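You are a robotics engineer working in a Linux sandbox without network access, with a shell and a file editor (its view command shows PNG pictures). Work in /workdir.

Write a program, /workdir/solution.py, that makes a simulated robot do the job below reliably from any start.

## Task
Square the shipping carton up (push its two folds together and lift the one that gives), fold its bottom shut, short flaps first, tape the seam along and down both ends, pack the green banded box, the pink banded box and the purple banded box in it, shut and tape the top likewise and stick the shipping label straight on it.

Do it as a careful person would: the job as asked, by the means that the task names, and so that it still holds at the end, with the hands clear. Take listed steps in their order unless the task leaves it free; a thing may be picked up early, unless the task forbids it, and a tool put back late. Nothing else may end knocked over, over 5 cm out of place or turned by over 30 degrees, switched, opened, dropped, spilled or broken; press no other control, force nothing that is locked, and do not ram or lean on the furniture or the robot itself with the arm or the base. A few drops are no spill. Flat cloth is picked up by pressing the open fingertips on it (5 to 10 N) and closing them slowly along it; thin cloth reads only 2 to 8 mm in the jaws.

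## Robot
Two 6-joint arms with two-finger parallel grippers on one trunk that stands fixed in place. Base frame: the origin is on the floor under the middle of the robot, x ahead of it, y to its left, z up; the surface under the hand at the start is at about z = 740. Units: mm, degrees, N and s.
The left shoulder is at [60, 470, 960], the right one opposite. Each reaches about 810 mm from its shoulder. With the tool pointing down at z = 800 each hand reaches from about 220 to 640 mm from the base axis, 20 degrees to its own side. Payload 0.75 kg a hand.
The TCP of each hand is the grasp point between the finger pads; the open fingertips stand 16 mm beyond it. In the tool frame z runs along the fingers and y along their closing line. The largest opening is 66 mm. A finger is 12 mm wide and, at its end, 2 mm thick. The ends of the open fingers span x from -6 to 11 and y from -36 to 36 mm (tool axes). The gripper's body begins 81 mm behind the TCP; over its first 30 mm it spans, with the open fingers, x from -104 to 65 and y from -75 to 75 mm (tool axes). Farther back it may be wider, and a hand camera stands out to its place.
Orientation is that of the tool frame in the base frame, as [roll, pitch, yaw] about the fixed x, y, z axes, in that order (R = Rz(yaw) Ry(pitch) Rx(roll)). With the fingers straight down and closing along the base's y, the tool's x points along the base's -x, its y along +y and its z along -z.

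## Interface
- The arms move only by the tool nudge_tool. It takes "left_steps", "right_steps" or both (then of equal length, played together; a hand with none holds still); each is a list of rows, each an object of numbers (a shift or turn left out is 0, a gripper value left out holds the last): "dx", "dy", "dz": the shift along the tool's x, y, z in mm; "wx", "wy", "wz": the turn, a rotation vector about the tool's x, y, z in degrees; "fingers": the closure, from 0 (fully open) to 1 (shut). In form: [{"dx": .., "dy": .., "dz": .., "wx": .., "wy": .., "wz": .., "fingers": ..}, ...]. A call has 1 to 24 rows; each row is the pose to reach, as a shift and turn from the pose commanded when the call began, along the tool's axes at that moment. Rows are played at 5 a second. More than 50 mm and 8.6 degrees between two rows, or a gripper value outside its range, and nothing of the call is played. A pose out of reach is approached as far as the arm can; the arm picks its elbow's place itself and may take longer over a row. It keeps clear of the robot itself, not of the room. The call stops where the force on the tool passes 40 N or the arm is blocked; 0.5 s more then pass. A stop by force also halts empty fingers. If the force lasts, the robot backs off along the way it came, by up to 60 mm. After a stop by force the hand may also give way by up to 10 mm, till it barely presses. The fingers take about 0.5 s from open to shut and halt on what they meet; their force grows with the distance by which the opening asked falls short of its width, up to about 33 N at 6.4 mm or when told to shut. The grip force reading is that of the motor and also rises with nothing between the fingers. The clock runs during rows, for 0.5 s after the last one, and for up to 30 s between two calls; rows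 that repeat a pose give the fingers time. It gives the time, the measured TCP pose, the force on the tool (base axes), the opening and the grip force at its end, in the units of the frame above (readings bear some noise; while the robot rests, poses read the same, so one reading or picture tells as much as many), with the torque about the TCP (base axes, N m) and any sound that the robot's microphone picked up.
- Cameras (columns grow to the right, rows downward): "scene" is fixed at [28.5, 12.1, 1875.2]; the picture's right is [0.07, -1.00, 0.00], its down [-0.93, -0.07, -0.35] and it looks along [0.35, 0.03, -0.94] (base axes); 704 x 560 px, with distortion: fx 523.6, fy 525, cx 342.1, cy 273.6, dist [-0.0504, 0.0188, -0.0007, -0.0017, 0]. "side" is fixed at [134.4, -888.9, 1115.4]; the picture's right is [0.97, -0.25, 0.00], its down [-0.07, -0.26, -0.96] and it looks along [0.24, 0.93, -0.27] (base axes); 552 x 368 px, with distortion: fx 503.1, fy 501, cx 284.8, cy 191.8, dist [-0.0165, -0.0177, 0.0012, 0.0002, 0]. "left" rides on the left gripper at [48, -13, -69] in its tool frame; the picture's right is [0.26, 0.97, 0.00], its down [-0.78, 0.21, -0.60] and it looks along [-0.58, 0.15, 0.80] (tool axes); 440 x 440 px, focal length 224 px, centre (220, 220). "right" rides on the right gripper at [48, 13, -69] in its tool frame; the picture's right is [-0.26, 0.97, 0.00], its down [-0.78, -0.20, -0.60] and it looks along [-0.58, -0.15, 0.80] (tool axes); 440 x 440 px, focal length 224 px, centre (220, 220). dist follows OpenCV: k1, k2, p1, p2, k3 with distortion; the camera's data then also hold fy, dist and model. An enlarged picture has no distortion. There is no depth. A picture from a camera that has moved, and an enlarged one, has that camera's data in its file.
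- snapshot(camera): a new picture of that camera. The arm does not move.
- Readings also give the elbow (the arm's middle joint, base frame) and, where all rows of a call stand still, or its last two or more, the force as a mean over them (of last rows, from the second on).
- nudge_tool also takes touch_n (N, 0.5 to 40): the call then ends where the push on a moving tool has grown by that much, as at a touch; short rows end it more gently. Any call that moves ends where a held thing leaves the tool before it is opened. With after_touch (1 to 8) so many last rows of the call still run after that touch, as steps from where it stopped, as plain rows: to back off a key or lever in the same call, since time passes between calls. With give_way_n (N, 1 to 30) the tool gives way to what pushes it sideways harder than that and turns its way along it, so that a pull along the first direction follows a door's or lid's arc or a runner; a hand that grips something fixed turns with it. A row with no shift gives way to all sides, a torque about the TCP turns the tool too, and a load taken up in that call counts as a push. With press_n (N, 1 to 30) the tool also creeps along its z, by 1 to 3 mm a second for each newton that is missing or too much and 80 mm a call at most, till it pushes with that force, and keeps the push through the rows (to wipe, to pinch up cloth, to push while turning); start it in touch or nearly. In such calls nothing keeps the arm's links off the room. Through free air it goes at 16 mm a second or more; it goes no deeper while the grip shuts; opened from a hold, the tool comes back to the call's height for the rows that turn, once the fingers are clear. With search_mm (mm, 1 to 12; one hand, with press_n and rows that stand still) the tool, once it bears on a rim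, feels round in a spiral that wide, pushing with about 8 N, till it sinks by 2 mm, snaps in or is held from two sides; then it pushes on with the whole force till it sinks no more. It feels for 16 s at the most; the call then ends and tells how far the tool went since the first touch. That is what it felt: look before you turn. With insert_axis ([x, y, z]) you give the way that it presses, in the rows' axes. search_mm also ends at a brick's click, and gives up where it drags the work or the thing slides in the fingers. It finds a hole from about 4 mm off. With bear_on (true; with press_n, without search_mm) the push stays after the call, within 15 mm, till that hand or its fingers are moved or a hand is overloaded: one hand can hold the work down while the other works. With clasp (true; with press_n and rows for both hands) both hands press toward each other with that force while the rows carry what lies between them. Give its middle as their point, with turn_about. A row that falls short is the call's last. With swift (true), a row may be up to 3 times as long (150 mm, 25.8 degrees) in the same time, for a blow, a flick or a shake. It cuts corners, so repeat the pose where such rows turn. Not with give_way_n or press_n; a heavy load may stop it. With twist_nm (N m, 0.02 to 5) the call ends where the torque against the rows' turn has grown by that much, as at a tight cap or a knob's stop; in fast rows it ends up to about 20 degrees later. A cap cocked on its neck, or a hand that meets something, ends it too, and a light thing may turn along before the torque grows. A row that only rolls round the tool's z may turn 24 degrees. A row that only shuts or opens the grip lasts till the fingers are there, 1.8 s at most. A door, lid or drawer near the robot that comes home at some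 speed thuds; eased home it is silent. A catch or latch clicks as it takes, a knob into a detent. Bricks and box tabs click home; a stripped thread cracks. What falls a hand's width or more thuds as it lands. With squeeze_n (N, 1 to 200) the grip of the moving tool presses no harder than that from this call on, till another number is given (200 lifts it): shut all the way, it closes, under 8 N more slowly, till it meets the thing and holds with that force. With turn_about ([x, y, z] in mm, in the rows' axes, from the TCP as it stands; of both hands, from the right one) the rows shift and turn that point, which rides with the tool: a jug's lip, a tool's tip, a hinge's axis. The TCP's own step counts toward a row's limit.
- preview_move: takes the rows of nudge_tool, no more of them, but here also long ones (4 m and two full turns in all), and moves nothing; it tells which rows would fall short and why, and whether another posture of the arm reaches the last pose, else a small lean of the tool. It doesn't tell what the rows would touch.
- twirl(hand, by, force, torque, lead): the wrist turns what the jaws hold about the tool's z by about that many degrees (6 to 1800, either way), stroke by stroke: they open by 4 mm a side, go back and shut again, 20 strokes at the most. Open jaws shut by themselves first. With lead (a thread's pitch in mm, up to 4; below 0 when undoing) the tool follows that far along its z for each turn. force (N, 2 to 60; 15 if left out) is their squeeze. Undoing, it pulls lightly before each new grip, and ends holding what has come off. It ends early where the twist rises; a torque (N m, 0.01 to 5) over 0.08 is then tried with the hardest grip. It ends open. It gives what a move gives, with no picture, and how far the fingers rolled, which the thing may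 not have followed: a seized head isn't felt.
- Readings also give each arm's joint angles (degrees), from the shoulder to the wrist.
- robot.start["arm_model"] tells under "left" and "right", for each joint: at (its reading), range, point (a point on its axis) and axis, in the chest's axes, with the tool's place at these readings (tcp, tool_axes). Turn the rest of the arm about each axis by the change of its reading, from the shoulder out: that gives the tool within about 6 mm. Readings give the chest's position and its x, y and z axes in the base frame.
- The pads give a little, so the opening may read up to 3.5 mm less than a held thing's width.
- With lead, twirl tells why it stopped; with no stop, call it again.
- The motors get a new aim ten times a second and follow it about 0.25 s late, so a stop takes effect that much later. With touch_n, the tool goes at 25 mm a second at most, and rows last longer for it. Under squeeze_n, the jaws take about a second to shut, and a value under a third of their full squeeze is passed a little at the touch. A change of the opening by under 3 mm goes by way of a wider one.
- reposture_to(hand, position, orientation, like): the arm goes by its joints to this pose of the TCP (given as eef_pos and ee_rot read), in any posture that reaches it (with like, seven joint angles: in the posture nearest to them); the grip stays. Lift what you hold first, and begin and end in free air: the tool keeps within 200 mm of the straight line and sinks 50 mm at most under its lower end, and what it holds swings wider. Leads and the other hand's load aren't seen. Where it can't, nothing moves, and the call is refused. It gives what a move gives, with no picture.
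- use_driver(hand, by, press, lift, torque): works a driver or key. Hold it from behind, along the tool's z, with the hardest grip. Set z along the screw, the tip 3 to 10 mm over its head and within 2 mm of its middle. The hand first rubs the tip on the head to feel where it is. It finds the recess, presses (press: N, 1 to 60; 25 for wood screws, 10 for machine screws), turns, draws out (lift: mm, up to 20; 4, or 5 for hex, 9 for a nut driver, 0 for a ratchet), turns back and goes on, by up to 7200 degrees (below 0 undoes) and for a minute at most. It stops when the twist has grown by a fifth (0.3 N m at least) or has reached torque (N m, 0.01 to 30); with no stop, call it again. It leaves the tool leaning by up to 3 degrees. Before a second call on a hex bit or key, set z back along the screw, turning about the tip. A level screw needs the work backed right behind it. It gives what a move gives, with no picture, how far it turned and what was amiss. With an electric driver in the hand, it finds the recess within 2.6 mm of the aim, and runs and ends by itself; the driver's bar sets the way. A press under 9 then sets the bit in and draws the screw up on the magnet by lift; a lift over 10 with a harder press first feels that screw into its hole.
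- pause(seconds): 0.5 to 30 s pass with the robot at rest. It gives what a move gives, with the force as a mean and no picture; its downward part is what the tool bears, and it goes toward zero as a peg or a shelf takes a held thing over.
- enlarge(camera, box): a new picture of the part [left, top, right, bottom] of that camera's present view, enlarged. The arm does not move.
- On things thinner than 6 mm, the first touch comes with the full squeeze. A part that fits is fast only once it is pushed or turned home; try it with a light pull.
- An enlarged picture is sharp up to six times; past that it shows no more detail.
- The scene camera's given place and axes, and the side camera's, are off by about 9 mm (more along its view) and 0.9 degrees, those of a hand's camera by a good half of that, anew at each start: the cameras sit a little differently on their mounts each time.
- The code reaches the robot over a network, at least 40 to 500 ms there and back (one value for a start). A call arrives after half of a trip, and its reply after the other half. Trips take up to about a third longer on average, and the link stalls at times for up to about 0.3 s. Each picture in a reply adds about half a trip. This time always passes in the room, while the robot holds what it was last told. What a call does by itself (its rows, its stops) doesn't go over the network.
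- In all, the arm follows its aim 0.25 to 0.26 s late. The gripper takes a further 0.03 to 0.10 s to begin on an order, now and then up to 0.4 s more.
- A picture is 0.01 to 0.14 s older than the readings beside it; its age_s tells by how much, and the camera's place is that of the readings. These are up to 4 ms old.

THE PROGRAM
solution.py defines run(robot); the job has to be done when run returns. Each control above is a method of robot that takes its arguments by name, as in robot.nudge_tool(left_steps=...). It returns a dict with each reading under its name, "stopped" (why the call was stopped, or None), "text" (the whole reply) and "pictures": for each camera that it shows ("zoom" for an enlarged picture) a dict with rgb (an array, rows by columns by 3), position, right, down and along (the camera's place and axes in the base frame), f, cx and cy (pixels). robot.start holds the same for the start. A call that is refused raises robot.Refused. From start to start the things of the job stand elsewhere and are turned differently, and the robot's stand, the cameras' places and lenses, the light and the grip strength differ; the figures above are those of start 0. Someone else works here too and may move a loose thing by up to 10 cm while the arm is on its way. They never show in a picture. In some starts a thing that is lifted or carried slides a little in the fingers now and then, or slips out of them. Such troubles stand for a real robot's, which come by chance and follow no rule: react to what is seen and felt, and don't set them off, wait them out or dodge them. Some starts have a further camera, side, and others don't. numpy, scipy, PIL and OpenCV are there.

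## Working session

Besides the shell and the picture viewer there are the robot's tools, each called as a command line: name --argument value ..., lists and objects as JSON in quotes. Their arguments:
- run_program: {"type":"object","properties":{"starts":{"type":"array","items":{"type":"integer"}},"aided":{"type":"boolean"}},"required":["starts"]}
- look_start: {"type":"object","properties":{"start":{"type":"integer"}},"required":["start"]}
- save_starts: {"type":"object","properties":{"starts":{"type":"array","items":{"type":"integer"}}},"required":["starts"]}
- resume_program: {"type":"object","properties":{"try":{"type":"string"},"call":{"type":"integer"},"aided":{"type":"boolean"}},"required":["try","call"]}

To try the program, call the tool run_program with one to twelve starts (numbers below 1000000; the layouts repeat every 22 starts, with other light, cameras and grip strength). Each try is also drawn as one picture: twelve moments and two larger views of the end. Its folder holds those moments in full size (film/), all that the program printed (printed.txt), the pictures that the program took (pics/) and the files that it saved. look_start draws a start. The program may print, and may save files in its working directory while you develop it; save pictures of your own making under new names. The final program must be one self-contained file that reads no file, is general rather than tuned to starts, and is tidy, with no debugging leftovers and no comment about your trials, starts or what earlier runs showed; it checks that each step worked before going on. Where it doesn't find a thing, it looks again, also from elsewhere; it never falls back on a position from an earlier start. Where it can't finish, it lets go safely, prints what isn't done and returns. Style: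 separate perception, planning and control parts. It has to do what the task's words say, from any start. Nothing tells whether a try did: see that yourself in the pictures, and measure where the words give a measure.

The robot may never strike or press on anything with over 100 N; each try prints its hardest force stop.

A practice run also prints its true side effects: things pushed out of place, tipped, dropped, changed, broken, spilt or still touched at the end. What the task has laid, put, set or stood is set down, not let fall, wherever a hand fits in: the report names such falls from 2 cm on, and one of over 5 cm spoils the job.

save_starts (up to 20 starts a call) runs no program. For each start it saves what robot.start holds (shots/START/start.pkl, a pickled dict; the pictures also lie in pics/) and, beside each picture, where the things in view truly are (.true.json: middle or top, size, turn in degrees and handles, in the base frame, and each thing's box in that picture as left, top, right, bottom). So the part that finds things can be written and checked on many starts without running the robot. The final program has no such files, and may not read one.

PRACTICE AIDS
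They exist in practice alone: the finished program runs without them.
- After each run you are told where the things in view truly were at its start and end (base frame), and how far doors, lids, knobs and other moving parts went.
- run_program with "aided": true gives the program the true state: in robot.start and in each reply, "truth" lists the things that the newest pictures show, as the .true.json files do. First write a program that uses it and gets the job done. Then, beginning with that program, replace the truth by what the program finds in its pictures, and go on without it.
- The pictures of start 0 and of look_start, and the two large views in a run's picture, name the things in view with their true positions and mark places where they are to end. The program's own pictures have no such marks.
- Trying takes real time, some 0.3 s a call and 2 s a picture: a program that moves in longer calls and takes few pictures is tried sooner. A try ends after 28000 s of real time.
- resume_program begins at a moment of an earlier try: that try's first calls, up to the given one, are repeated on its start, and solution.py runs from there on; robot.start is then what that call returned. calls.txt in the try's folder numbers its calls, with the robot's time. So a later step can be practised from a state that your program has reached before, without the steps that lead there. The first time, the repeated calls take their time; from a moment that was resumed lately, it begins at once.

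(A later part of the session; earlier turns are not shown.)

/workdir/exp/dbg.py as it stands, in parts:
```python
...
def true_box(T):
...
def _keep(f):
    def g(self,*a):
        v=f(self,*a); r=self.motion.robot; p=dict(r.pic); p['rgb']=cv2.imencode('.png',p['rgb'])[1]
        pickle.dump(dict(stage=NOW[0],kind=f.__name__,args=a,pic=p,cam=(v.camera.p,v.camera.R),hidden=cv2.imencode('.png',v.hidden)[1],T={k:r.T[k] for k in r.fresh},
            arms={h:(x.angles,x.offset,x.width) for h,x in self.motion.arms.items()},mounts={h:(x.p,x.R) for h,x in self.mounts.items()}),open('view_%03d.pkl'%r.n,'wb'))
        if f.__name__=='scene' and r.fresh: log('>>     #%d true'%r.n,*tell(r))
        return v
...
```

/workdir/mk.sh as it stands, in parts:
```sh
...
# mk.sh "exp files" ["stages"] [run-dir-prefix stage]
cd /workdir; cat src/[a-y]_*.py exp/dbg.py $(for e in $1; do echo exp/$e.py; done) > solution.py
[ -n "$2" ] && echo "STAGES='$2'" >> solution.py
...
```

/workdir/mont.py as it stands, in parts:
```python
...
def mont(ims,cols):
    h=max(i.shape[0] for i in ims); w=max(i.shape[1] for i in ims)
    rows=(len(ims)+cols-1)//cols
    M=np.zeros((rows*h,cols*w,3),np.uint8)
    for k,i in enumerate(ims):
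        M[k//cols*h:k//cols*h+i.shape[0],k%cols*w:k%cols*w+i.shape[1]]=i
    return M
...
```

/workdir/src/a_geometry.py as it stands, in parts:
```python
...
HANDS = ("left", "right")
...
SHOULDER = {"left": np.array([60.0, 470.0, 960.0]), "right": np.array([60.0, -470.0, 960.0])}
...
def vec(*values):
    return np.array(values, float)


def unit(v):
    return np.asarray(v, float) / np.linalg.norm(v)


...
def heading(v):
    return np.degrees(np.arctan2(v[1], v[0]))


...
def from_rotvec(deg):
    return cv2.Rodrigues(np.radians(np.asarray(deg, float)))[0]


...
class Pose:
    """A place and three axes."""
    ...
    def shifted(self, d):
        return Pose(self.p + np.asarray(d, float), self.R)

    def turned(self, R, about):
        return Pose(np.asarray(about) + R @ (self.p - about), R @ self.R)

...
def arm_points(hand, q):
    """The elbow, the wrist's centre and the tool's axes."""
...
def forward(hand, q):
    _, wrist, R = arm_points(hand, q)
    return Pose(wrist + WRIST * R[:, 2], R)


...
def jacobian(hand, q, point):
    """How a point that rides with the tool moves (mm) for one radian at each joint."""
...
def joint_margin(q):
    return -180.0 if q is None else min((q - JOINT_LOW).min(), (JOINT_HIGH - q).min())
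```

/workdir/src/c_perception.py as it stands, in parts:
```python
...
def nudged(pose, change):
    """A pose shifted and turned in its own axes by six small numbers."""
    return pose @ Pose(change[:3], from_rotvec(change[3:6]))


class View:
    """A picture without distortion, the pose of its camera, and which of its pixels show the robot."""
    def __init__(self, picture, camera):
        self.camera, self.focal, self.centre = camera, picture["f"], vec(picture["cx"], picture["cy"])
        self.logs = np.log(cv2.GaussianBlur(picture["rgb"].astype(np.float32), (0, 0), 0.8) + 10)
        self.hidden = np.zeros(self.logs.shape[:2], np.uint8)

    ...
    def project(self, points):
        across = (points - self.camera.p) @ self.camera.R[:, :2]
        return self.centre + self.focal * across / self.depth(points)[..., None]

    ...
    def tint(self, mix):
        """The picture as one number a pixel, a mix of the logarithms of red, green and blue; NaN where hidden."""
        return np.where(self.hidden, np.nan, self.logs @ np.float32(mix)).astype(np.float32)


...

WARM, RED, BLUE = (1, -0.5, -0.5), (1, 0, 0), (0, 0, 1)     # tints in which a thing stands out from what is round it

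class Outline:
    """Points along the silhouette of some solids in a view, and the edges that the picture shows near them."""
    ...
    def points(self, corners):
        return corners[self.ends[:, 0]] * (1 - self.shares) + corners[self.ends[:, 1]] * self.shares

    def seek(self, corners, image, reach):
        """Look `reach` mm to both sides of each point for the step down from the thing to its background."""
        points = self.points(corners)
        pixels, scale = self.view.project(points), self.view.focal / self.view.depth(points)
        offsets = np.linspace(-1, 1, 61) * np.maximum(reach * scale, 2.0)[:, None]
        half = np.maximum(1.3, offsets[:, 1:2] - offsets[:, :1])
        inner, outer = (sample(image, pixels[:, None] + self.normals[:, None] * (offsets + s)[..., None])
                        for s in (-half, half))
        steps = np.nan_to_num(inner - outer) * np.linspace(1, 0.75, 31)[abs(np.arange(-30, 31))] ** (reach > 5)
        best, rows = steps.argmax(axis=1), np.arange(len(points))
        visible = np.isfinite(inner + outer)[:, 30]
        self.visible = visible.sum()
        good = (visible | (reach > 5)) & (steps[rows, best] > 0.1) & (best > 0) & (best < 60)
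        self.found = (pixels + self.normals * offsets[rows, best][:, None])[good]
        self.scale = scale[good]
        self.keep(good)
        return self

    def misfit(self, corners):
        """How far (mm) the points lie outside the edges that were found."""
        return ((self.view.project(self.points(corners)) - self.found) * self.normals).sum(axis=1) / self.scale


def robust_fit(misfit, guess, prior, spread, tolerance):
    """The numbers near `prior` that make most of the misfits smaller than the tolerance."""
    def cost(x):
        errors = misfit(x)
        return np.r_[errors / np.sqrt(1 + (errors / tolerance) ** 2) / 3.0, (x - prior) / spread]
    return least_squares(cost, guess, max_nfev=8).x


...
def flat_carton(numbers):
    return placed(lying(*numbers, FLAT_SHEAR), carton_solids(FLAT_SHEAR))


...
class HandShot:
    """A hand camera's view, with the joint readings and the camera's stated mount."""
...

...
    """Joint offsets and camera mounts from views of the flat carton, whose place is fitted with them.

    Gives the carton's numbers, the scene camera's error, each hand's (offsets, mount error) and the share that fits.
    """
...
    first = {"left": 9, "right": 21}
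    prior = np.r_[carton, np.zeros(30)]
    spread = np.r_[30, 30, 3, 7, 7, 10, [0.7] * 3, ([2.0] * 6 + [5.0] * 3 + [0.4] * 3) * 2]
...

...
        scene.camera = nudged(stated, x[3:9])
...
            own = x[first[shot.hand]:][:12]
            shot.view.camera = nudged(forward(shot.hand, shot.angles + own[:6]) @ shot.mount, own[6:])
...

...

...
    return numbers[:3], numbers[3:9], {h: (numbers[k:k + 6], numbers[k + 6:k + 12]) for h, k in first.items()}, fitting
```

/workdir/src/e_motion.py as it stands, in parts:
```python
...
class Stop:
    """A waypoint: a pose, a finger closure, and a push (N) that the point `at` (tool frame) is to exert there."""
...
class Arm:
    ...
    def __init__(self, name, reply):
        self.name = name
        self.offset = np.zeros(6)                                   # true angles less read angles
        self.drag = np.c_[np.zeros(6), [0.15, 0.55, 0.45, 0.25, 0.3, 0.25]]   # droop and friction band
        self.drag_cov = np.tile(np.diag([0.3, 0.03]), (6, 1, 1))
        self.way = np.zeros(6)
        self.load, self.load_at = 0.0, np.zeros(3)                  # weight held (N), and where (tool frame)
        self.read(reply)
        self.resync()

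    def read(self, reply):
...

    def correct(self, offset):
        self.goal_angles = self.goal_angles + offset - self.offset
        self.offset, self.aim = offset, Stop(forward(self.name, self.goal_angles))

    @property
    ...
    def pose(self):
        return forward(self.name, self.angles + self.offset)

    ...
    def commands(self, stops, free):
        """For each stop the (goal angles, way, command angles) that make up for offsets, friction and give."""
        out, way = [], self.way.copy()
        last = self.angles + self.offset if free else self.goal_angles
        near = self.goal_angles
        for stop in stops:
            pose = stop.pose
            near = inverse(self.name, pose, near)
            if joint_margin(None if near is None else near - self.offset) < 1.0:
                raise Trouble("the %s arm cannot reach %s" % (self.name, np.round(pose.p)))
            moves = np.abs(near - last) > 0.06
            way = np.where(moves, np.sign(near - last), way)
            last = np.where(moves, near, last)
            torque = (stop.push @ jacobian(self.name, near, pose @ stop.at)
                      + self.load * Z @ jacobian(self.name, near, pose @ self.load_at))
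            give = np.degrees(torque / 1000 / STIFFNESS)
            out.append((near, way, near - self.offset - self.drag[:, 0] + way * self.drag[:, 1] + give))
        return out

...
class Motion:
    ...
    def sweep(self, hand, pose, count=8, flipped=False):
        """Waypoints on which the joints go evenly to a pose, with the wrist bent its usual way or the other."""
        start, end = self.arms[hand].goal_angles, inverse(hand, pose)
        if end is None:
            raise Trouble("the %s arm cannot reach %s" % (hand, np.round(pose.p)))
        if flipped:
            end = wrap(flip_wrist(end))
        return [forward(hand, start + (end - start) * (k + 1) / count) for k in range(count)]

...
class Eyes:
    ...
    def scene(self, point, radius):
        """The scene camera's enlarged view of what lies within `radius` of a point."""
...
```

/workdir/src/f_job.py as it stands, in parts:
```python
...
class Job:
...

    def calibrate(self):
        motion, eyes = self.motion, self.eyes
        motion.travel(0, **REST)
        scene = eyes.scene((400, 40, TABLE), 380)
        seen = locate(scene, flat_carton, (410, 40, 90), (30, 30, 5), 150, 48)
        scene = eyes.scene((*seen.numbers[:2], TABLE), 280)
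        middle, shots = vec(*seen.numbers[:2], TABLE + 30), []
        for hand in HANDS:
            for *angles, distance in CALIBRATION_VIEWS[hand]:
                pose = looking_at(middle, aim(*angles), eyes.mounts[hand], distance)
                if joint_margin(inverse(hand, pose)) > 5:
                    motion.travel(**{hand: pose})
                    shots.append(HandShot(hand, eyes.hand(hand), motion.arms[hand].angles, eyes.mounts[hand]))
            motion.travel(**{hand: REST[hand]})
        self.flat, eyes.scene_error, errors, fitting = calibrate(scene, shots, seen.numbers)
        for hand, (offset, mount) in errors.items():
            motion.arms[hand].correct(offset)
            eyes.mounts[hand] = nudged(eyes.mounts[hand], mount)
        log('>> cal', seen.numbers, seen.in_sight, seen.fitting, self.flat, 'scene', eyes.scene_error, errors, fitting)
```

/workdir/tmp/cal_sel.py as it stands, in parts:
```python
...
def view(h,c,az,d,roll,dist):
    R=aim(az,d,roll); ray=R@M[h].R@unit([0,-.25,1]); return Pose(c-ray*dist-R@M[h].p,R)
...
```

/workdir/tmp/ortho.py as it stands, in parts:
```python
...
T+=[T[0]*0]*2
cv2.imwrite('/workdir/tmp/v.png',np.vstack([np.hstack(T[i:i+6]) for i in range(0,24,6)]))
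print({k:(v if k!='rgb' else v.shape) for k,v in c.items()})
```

```bash
cd /workdir && cat > off.py <<'E'
# offline access to the views saved by runs
import glob,os,sys
os.chdir('/workdir')
exec(''.join(open(f).read() for f in sorted(glob.glob('/workdir/src/[a-y]_*.py')))+open('/workdir/exp/dbg.py').read())
log=print
def load(f):
    d=pickle.load(open(f,'rb')); d['pic']['rgb']=cv2.imdecode(d['pic']['rgb'],1); v=View(d['pic'],Pose(*d['cam'])); v.hidden=cv2.imdecode(d['hidden'],0); d['view']=v; d['name']=f.split('/')[-2][:3]+'_'+f.split('/')[-2][9:]+'#'+f[-7:-4]; return d
def views(pat,stage=None,kind=None):
    D=[load(f) for f in sorted(glob.glob('runs/%s/view_*.pkl'%pat))]
    return [d for d in D if (not stage or d['stage'] in stage.split()) and (not kind or d['kind']==kind)]
def draw(d,solids=None,h=360,text=''):
    v=d['view']; im=d['pic']['rgb'][...,::-1].copy(); im[v.hidden>0]=im[v.hidden>0]//2+np.uint8([60,0,0]); s=h/im.shape[0]; im=cv2.resize(im,None,fx=s,fy=s,interpolation=cv2.INTER_AREA if s<1 else cv2.INTER_CUBIC)
    if solids:
        o=Outline(v,solids)
        for u in v.project(o.points(np.vstack(solids))): cv2.circle(im,tuple((((u+.5)*s-.5)*8).clip(-1e5,1e5).round().astype(int).tolist()),7,(0,255,255),-1,16,3)
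    cv2.putText(im,d['name']+' '+text,(3,14),0,.45,(255,255,0)); return im
def show(ims,cols):
    from mont import mont
    cv2.imwrite('tmp/v.png',mont(ims,cols))
def shots_of(pat):
    D=views(pat,'calibrate'); sc=[d for d in D if d['kind']=='scene'][-1]; H=[d for d in D if d['kind']=='hand']
    return sc,H,[HandShot(d['args'][0],d['view'],d['arms'][d['args'][0]][0],Pose(*d['mounts'][d['args'][0]])) for d in H]
E
cat > tmp/t2.py <<'E'
exec(open('/workdir/off.py').read())
sc,H,shots=shots_of('053_start0'); K,_=true_box(sc['T'])
c,se,err,fit=calibrate(sc['view'],shots,vec(404,58,127)); print(c,fit,sc['pic']['rgb'].shape,sc['pic']['f'])
show([draw(d,flat_carton(c),330) for d in [sc]+H[::2]+H[1:4:2]+H[-1:]],6)
E
python3 tmp/t2.py
```

```text
[394.8  56.5 126.4] 0.9301533219761499 (563, 704, 3) 1199.8
```

View /workdir/tmp/v.png

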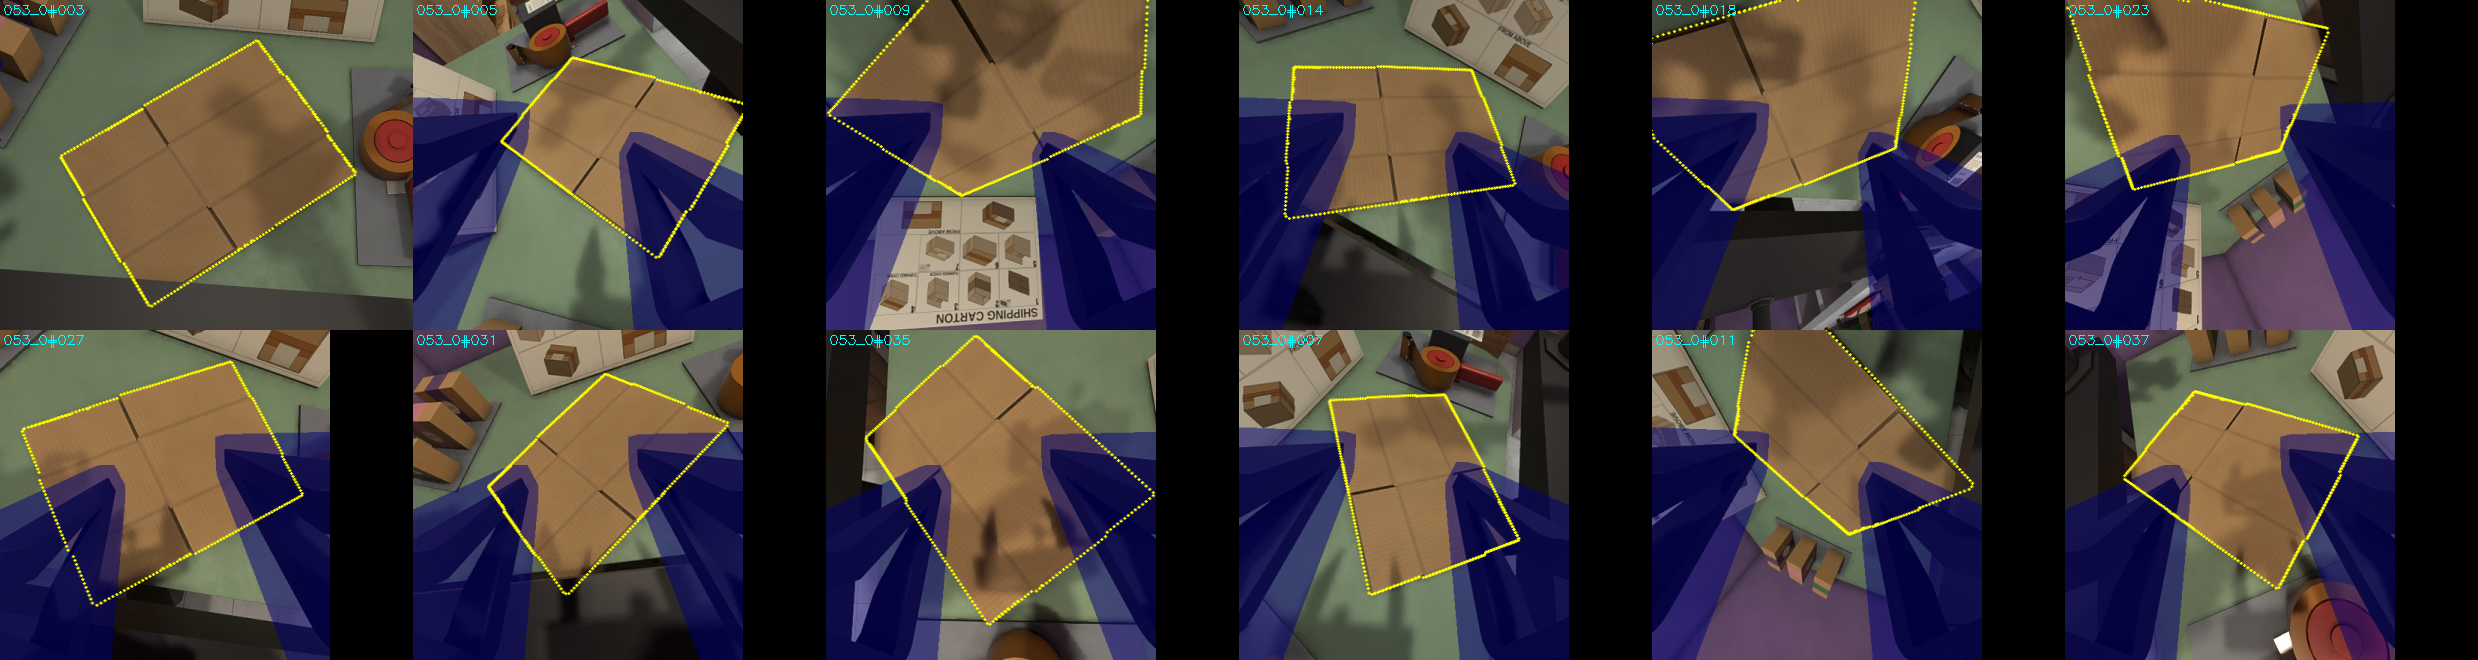

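```bash
cd /workdir && cat > tmp/t3.py <<'E'
exec(open('/workdir/off.py').read())
np.set_printoptions(precision=2)
for run in ('053_start0','053_start11','053_start14'):
    sc,H,shots=shots_of(run); K,_=true_box(sc['T']); tr=vec(*K.p[:2],heading(K.R[:,0])); stated=sc['view'].camera
    c,se,err,fit=calibrate(sc['view'],shots,tr); solids=flat_carton(c); V=np.vstack(solids)
    O=[Outline(s.view,solids).seek(V,s.view.tint(WARM),4) for s in shots]
    o=Outline(sc['view'],solids).seek(V,sc['view'].tint(WARM),4); print(run,'scene misfit',np.percentile(o.misfit(V),[10,50,90]),'hand',np.percentile(np.concatenate([o.misfit(V) for o in O]),[10,50,90]))
    D=[]
    for s in shots:
        e=err[s.hand]; D.append((jacobian(s.hand,s.angles,forward(s.hand,s.angles)@vec(0,0,-60))[2]))
    for mode in ('plain','bias','truth','bias+truth','bias+lash'):
        def mis(x):
            V=np.vstack(flat_carton(tr if 'truth' in mode else x[:3])); out=[]
            for s,o,d in zip(shots,O,D):
                own=x[3:15] if s.hand=='left' else x[15:27]; q=s.angles+own[:6]
                if 'lash' in mode: q=q+x[28:34]*np.tanh(d/20)
                s.view.camera=nudged(forward(s.hand,q)@s.mount,own[6:]); out.append(o.misfit(V)+('bias' in mode)*x[27]/o.scale)
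            return np.concatenate(out)
        p=np.r_[tr,np.zeros(31)]; x=np.r_[c,*err['left'],*err['right'],np.zeros(7)]; sp=np.r_[30,30,3,([2.]*6+[5.]*3+[.4]*3)*2,1,[1]*6]
        for _ in range(2): x=robust_fit(mis,x,p,sp,1.6)
        m=mis(x); print('  %-10s'%mode,'mad %.3f'%np.median(abs(m)),x[:3]-tr,'b %.2f'%x[27],'L',x[3:12].round(1),'R',x[15:24].round(1),x[28:] if 'lash' in mode else '')
E
python3 tmp/t3.py
```

```text
053_start0 scene misfit [-0.8   0.    0.53] hand [-1.33  0.    1.07]
  plain      mad 0.511 [ 6.94 -2.45 -0.55] b 0.00 L [-0.5 -0.3 -0.2  2.2 -1.5 -2.8  1.7  2.4  1.7] R [ 0.3  0.1 -0.  -0.5 -2.   1.9  0.1  0.5 -3.5] 
  bias       mad 0.480 [ 7.39 -1.5  -0.53] b 0.57 L [-0.6 -0.3 -0.2  2.2 -1.5 -2.8  1.1  2.9  0.1] R [ 0.3 -0.   0.  -0.5 -2.   1.9  0.3  0.6 -3.2] 
  truth      mad 0.635 [0. 0. 0.] b 0.00 L [-0.3  0.  -0.   2.3 -1.5 -2.2  1.9  4.8 -1.5] R [ 0.9  0.2 -0.  -0.5 -1.9  2.  -0.1  1.1 -4.8] 
  bias+truth mad 0.614 [0. 0. 0.] b 0.43 L [-0.3 -0.   0.   2.3 -1.5 -2.2  2.7  5.6 -2.5] R [ 0.9  0.2  0.  -0.5 -1.9  2.   0.1  1.3 -5.2] 
  bias+lash  mad 0.479 [ 7.73 -1.24 -0.49] b 0.77 L [-0.6 -0.2 -0.2  2.2 -1.5 -2.8  1.3  2.9 -0.9] R [ 0.3  0.1 -0.1 -0.5 -2.   1.9  0.3  0.7 -4.2] [0.   0.01 0.08 0.08 0.02 0.  ]
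053_start11 scene misfit [-0.53  0.    0.53] hand [-1.07  0.    0.93]
  plain      mad 0.509 [-2.75  2.6   0.29] b 0.00 L [-1.6 -0.6  0.7  2.5  2.3 -1.4 -1.4  1.  -1.4] R [ 0.6 -0.1 -0.1 -0.3  0.3  0.3  2.5 -7.9  5.3] 
  bias       mad 0.503 [-2.42  2.31  0.27] b 0.35 L [-1.6 -0.6  0.7  2.5  2.3 -1.5 -1.2  0.8 -2. ] R [ 0.5 -0.1 -0.1 -0.3  0.3  0.3  2.6 -7.7  4.6] 
  truth      mad 0.531 [0. 0. 0.] b 0.00 L [-1.6 -0.8  0.6  2.5  2.2 -1.8 -1.8 -2.   0.9] R [ 0.2 -0.  -0.1 -0.3  0.3  0.2  2.6 -7.9  5. ] 
  bias+truth mad 0.495 [0. 0. 0.] b 0.54 L [-1.6 -0.9  0.6  2.4  2.2 -1.8 -1.3 -2.  -0.4] R [ 0.2 -0.1 -0.1 -0.3  0.4  0.2  2.7 -7.5  4. ] 
  bias+lash  mad 0.504 [-2.95  2.9   0.35] b 0.54 L [-1.6 -0.4  0.5  2.5  2.3 -1.4 -1.   1.8 -3.4] R [ 0.6  0.1 -0.3 -0.3  0.3  0.3  2.5 -7.4  3.7] [-0.    0.07 -0.06  0.09  0.    0.  ]
053_start14 scene misfit [-0.67  0.    0.67] hand [-0.93  0.    0.8 ]
  plain      mad 0.398 [ 7.   -0.45  0.32] b 0.00 L [-0.3  0.3 -0.7  0.4 -0.4 -2.9 -1.8 -3.7  4.6] R [ 0.6  0.3 -0.2 -1.8 -1.8 -2.1  7.   2.5  3.4] 
  bias       mad 0.387 [ 7.14 -0.15  0.36] b 0.54 L [-0.3  0.3 -0.7  0.4 -0.4 -2.9 -1.6 -3.6  3. ] R [ 0.6  0.2 -0.3 -1.8 -1.8 -2.1  7.2  2.7  2.7] 
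  truth      mad 0.541 [0. 0. 0.] b 0.00 L [ 0.2  0.6 -0.6  0.5 -0.3 -2.6 -1.4 -1.3  1.6] R [ 1.   0.4 -0.2 -1.7 -1.7 -1.6  5.4  4.7  1.2] 
  bias+truth mad 0.538 [0. 0. 0.] b 0.43 L [ 0.2  0.5 -0.6  0.4 -0.3 -2.6 -1.3 -1.1  0.4] R [ 1.   0.4 -0.2 -1.7 -1.7 -1.6  5.3  5.2  0.6] 
  bias+lash  mad 0.377 [ 7.33 -0.09  0.37] b 0.56 L [-0.4  0.2 -0.6  0.4 -0.4 -2.9 -1.6 -3.6  3. ] R [ 0.6  0.2 -0.1 -1.8 -1.8 -2.1  7.3  2.5  2.7] [ 0.   -0.08  0.18 -0.    0.02  0.  ]
```

```bash
cd /workdir && cat > tmp/t3.py <<'E'
exec(open('/workdir/off.py').read())
np.set_printoptions(precision=2)
for run in ('053_start0','053_start11','053_start14'):
    sc,H,shots=shots_of(run); K,_=true_box(sc['T']); tr=vec(*K.p[:2],heading(K.R[:,0])); stated=sc['view'].camera
    c,se,err,fit=calibrate(sc['view'],shots,tr); solids=flat_carton(c); V=np.vstack(solids)
    for h in HANDS:
      S=[s for s in shots if s.hand==h]; O=[Outline(s.view,solids).seek(V,s.view.tint(WARM),4) for s in S]; Vt=np.vstack(flat_carton(tr))
      for mode in ('plain','baseT','baseTR','links','focal','free'):
        def mis(x):
            out=[]
            for k,(s,o) in enumerate(zip(S,O)):
                q=s.angles+x[:6]; P=forward(h,q); el,w,R=arm_points(h,q)
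                if 'links' in mode: P=P.shifted(unit(el-SHOULDER[h])*x[12]+unit(w-el)*x[13])
                if 'baseT' in mode: P=P.shifted(x[12:15])
                if 'TR' in mode: P=P.turned(from_rotvec([x[15]/10,x[16]/10,0]),SHOULDER[h])
                s.view.focal=224.4+x[12]*('focal' in mode); s.view.centre=vec(219.5,219.5)+x[13:15]*('focal' in mode)
                s.view.camera=nudged(P@s.mount,x[6:12]+(x[18+6*k:24+6*k]*[1,1,1,.2,.2,.2] if mode=='free' else 0)); out.append(o.misfit(Vt)+.5/o.scale)
            return np.concatenate(out)
        n=6+48*(mode=='free'); x=np.r_[*err[h],np.zeros(n)]; sp=np.r_[[2.]*6+[5.]*3+[.4]*3,[10]*n]
        for t in (8,3,1.6): x=robust_fit(mis,x,x*0,sp,t)
        m=mis(x); print(run[9:],h[0],'%-7s'%mode,'mad %.3f'%np.median(abs(m)),x[:9].round(1),x[12:17].round(1) if mode not in('plain','free') else '')
print(H[0]['pic']['cx'])
E
python3 tmp/t3.py
```

```text
0 l plain   mad 0.807 [-0.3 -0.1  0.   2.3 -1.5 -2.2  1.9  5.6 -2.2] 
0 l baseT   mad 0.491 [-0.8 -0.1 -0.4  2.2 -1.6 -2.6  1.6  2.2  1.2] [-9.8  1.1  1.9  0.   0. ]
0 l baseTR  mad 0.456 [-0.8 -0.4 -0.3  2.2 -1.5 -2.6  1.3  2.3  1.3] [-8.9  0.9  2.6  2.3  1.9]
0 l links   mad 0.564 [-0.2  0.1 -0.5  2.2 -1.6 -2.3  2.6  6.2 -3. ] [-4.  -4.6  0.   0.   0. ]
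0 l focal   mad 0.652 [-0.2  0.1 -0.1  2.2 -1.4 -2.2  2.   5.3 -1.8] [-2.2 -0.2  3.9  0.   0. ]
0 l free    mad 0.323 [-0.2 -0.7  0.2  2.  -1.2 -1.9  1.4  1.6 -0.7] 
0 r plain   mad 0.549 [ 0.9  0.2 -0.  -0.5 -1.9  2.  -0.1  1.3 -5.2] 
0 r baseT   mad 0.436 [ 1.  -0.3  0.1 -0.5 -2.   2.  -0.3  0.6 -2.4] [-0.9 -3.  -2.1  0.   0. ]
0 r baseTR  mad 0.442 [ 0.9 -0.4  0.1 -0.5 -2.   1.9 -0.3  0.6 -2.2] [-1.6 -2.5 -1.4 -0.5  1.6]
0 r links   mad 0.482 [ 0.9  0.1 -0.1 -0.5 -2.   2.  -0.   1.2 -4.5] [-1.3 -1.5  0.   0.   0. ]
0 r focal   mad 0.534 [ 0.9  0.2 -0.1 -0.5 -1.9  2.  -0.1  0.8 -4.2] [-1.2  0.2 -0.2  0.   0. ]
0 r free    mad 0.262 [ 0.7 -0.2  0.2 -0.1 -1.6  1.5 -0.8  0.8 -1.9] 
11 l plain   mad 0.480 [-1.6 -0.8  0.6  2.4  2.2 -1.8 -1.6 -2.3 -0.3] 
11 l baseT   mad 0.471 [-0.9 -0.2  0.5  2.6  2.2 -1.2 -0.9  0.7 -1.3] [8.3 3.2 4.  0.  0. ]
11 l baseTR  mad 0.365 [-0.8  0.6  0.2  2.6  2.2 -1.1 -1.3  0.4 -1.9] [ 7.6  4.   2.3 -4.  -5.2]
11 l links   mad 0.475 [-1.6 -0.8  0.7  2.4  2.2 -1.8 -1.7 -1.6 -0.1] [1.5 0.5 0.  0.  0. ]
11 l focal   mad 0.469 [-1.6 -0.8  0.6  2.4  2.2 -1.8 -1.5 -2.6  3.6] [-2.7  0.1 -1.3  0.   0. ]
11 l free    mad 0.244 [-1.5  0.  -0.1  2.2  2.1 -1.3 -1.2 -0.4 -2.5] 
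11 r plain   mad 0.492 [ 0.2 -0.  -0.2 -0.3  0.4  0.3  2.5 -7.5  4.2] 
11 r baseT   mad 0.424 [ 0.5 -0.2 -0.1 -0.3  0.3  0.4  1.8 -7.5  5. ] [ 2.  -2.5 -0.8  0.   0. ]
11 r baseTR  mad 0.410 [ 0.2  0.  -0.2 -0.3  0.3  0.1  1.5 -7.2  4.7] [ 0.6 -1.6 -1.   3.1  1.5]
11 r links   mad 0.451 [ 0.2 -0.1 -0.2 -0.3  0.3  0.3  2.5 -7.6  4.3] [-1.1 -0.3  0.   0.   0. ]
11 r focal   mad 0.452 [ 0.2 -0.1 -0.2 -0.3  0.4  0.3  2.1 -7.   3.8] [ 0.5 -1.2  0.4  0.   0. ]
11 r free    mad 0.263 [-0.   0.2 -0.2  0.   0.2 -0.   0.6 -4.8  1.6] 
14 l plain   mad 0.514 [ 0.2  0.5 -0.6  0.4 -0.3 -2.7 -1.5 -1.4  0.3] 
14 l baseT   mad 0.373 [ 0.1  0.1 -0.7  0.4 -0.3 -2.9 -1.6 -3.8  2.5] [-3.7  2.  -1.5  0.   0. ]
14 l baseTR  mad 0.315 [-0.3 -0.  -0.7  0.3 -0.3 -3.4 -1.4 -3.8  2.2] [-5.   0.2 -0.7 -1.5  5.3]
14 l links   mad 0.402 [ 0.2  0.5 -0.9  0.4 -0.4 -2.7 -1.4 -2.4 -0.1] [-3.4 -2.2  0.   0.   0. ]
14 l focal   mad 0.502 [ 0.2  0.5 -0.6  0.5 -0.3 -2.8 -1.9 -2.   0.7] [-0.3 -1.  -0.3  0.   0. ]
14 l free    mad 0.221 [ 0.1 -0.1 -0.1  0.5 -0.5 -2.6 -0.5 -1.8  0.9] 
14 r plain   mad 0.558 [ 1.   0.5 -0.2 -1.7 -1.7 -1.6  4.9  5.2  0.4] 
14 r baseT   mad 0.392 [ 0.3  0.5 -0.4 -1.8 -1.8 -2.   6.8  2.3  3.5] [-9.9  1.2  2.3  0.   0. ]
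14 r baseTR  mad 0.407 [ 0.4  0.6 -0.4 -1.8 -1.8 -1.9  6.8  2.3  3.2] [-9.5  0.8  1.7  0.8 -1.5]
14 r links   mad 0.528 [ 1.1  0.5 -0.4 -1.8 -1.8 -1.5  5.1  4.4  0.7] [-1.4 -2.   0.   0.   0. ]
14 r focal   mad 0.503 [ 1.   0.3 -0.1 -1.7 -1.8 -1.6  6.2  4.4  3.4] [-2.4  1.8  0.7  0.   0. ]
14 r free    mad 0.226 [ 1.1  0.   0.2 -1.6 -1.7 -1.3  4.   2.   0.6] 
220.0
```

```bash
cd /workdir && python3 - <<'E'
s=open('src/c_perception.py').read()
s=s.replace('vec(picture["cx"], picture["cy"])','vec(picture["cx"], picture["cy"]) - 0.5')
s=s.replace("offsets[rows, best][:, None])[good]","(offsets[rows, best][:, None] - BLEED))[good]")
s=s.replace("WARM, RED, BLUE =","BLEED = 0.5                     # pixels by which a bright thing seems larger than it is\nWARM, RED, BLUE =")
a=s.index("def calibrate(")
s=s[:a]+'''def calibrate(scene, shots, carton):
    """How the arms and cameras differ from their stated build, from views of the flat carton, whose place is fitted too.

    Gives the carton's numbers, the scene camera's error, each hand's (base, joint offsets, mount error)
    and the share of the outlines that fits.
    """
    stated = scene.camera
    first = {"left": 9, "right": 27}
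    prior = np.r_[carton, np.zeros(42)]
    arm_spread = [4.0] * 3 + [0.25] * 3 + [0.5] * 3 + [2.0] * 3 + [4.0] * 3 + [0.4] * 3
    spread = np.r_[30, 30, 3, 6, 6, 10, [0.6] * 3, arm_spread * 2]
    views = [scene] + [shot.view for shot in shots]
    images = [view.tint(WARM) for view in views]

    def errors(x):
        return {h: (nudged(Pose(SHOULDER[h]), x[k:k + 6]) @ Pose(-SHOULDER[h]), x[k + 6:k + 12], x[k + 12:k + 18])
                for h, k in first.items()}

    def arrange(x):
        scene.camera, arms = nudged(stated, x[3:9]), errors(x)
        for shot in shots:
            base, offset, mount = arms[shot.hand]
            shot.view.camera = nudged(base @ forward(shot.hand, shot.angles + offset) @ shot.mount, mount)
        return flat_carton(x[:3])

    def misfit(x):
        corners = np.vstack(arrange(x))
        return np.concatenate([outline.misfit(corners) for outline in outlines])

    numbers = prior
    for reach in (50, 35, 20, 10, 5, 4):
        solids = arrange(numbers)
        outlines = [Outline(view, solids).seek(np.vstack(solids), image, reach) for view, image in zip(views, images)]
        numbers = robust_fit(misfit, numbers, prior, spread, reach / 2.5)
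    fitting = (np.abs(misfit(numbers)) < 2.5).sum() / sum(outline.visible for outline in outlines)
    return numbers[:3], numbers[3:9], errors(numbers), fitting
'''
open('src/c_perception.py','w').write(s)
s=open('src/e_motion.py').read()
s=s.replace("""        self.offset = np.zeros(6)   ""","""        self.base = Pose()                                          # how the arm's foot stands off its stated place
        self.offset = np.zeros(6)   """)
s=s.replace("""    def correct(self, offset):
        self.goal_angles = self.goal_angles + offset - self.offset
        self.offset, self.aim = offset, Stop(forward(self.name, self.goal_angles))
""","""    def correct(self, base, offset):
        self.base, self.offset, self.goal_angles = base, offset, self.goal_angles + offset - self.offset
        self.aim = Stop(self.forward(self.goal_angles))

    def forward(self, angles):
        return self.base @ forward(self.name, angles)

    def inverse(self, pose, near=None):
        return inverse(self.name, self.base.inverse() @ pose, near)

    def margin(self, pose):
        \"\"\"How far (degrees) the joints stay within their ranges at a pose.\"\"\"
        angles = self.inverse(pose)
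        return joint_margin(None if angles is None else angles - self.offset)
""")
s=s.replace("return forward(self.name, self.angles + self.offset)","return self.forward(self.angles + self.offset)")
s=s.replace("near = inverse(self.name, pose, near)","near = self.inverse(pose, near)")
s=s.replace("""        start, end = self.arms[hand].goal_angles, inverse(hand, pose)""","""        arm = self.arms[hand]
        start, end = arm.goal_angles, arm.inverse(pose)""")
s=s.replace("return [forward(hand, start +","return [arm.forward(start +")
open('src/e_motion.py','w').write(s)
s=open('src/f_job.py').read()
s=s.replace("""(offset, mount) in errors.items():
            motion.arms[hand].correct(offset)""","""(base, offset, mount) in errors.items():
            motion.arms[hand].correct(base, offset)""").replace("joint_margin(inverse(hand, pose)) > 5","motion.arms[hand].margin(pose) > 5")
s=s[:s.index("        log('>> cal'")]+"        log('>> cal', self.flat, '%.2f'%fitting, *[(h[0],e[0]@SHOULDER[h]-SHOULDER[h],e[1]) for h,e in errors.items()])\n"
open('src/f_job.py','w').write(s)
s=open('exp/dbg.py').read()
s=s.replace("(x.angles,x.offset,x.width)","(x.angles,x.offset,x.width,x.pose.p,x.pose.R)")
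open('exp/dbg.py','w').write(s)
E
cat > tmp/t2.py <<'E'
exec(open('/workdir/off.py').read())
ims=[]
for run in ('053_start0','053_start11','053_start14'):
    sc,H,shots=shots_of(run); K,_=true_box(sc['T']); t=time.time()
    c,se,err,fit=calibrate(sc['view'],shots,vec(*K.p[:2],heading(K.R[:,0]))+[15,-15,1]); print(c-[*K.p[:2],heading(K.R[:,0])],'%.2f'%fit,se,[(e[0]@SHOULDER[h]-SHOULDER[h],e[1],e[2]) for h,e in err.items()],time.time()-t)
    D=views(run,'collect'); ims+=[draw(d,None,300) for d in D[:4]+D[-3:]]
show(ims,7)
E
python3 tmp/t2.py
```

```text
[ 6.7 -2.7 -0.6] 0.93 [-1.4  0.  -2.1 -0.4  0.1  0.4] [(array([0.8, 1.1, 2.1]), array([-0.3, -0.2, -0.4,  2.2, -1.5, -2.7]), array([ 1.1,  2.1,  1. ,  0.4, -0.3, -0.1])), (array([-0.5, -1.9, -1.1]), array([ 0.2, -0.3,  0.1, -0.5, -2. ,  1.9]), array([-0.2,  0.3, -2.4, -0. ,  0.2,  0.3]))] 11.162092208862305
[-4.8 -1.4 -0. ] 0.95 [ 0.9  0.7  8.8 -0.  -0.  -0.1] [(array([3.6, 2.7, 2.8]), array([-0.6,  0.1,  0.4,  2.6,  2.2, -1.1]), array([-1. ,  0.2, -1.6, -0.6,  0.2,  0.2])), (array([-3.6, -2.7, -1.1]), array([ 0.2, -0.1, -0.1, -0.3,  0.4,  0.3]), array([ 1.6, -7. ,  4.5, -0.4,  0.2,  0.2]))] 10.76515817642212
[ 6.9 -0.7  0.1] 0.93 [-0.4 -1.2  6.9  0.1 -0.2 -0. ] [(array([ 1.8, -0.5, -1.3]), array([-0.2,  0. , -0.6,  0.3, -0.3, -3.2]), array([-1.4, -3.8,  2. , -0.8, -0. ,  0.2])), (array([-2.4,  0.3,  1.4]), array([ 0.3,  0.4, -0.4, -1.8, -1.8, -1.9]), array([ 6.8,  2.4,  3.3, -0.1,  0. , -0.1]))] 10.964093208312988
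```

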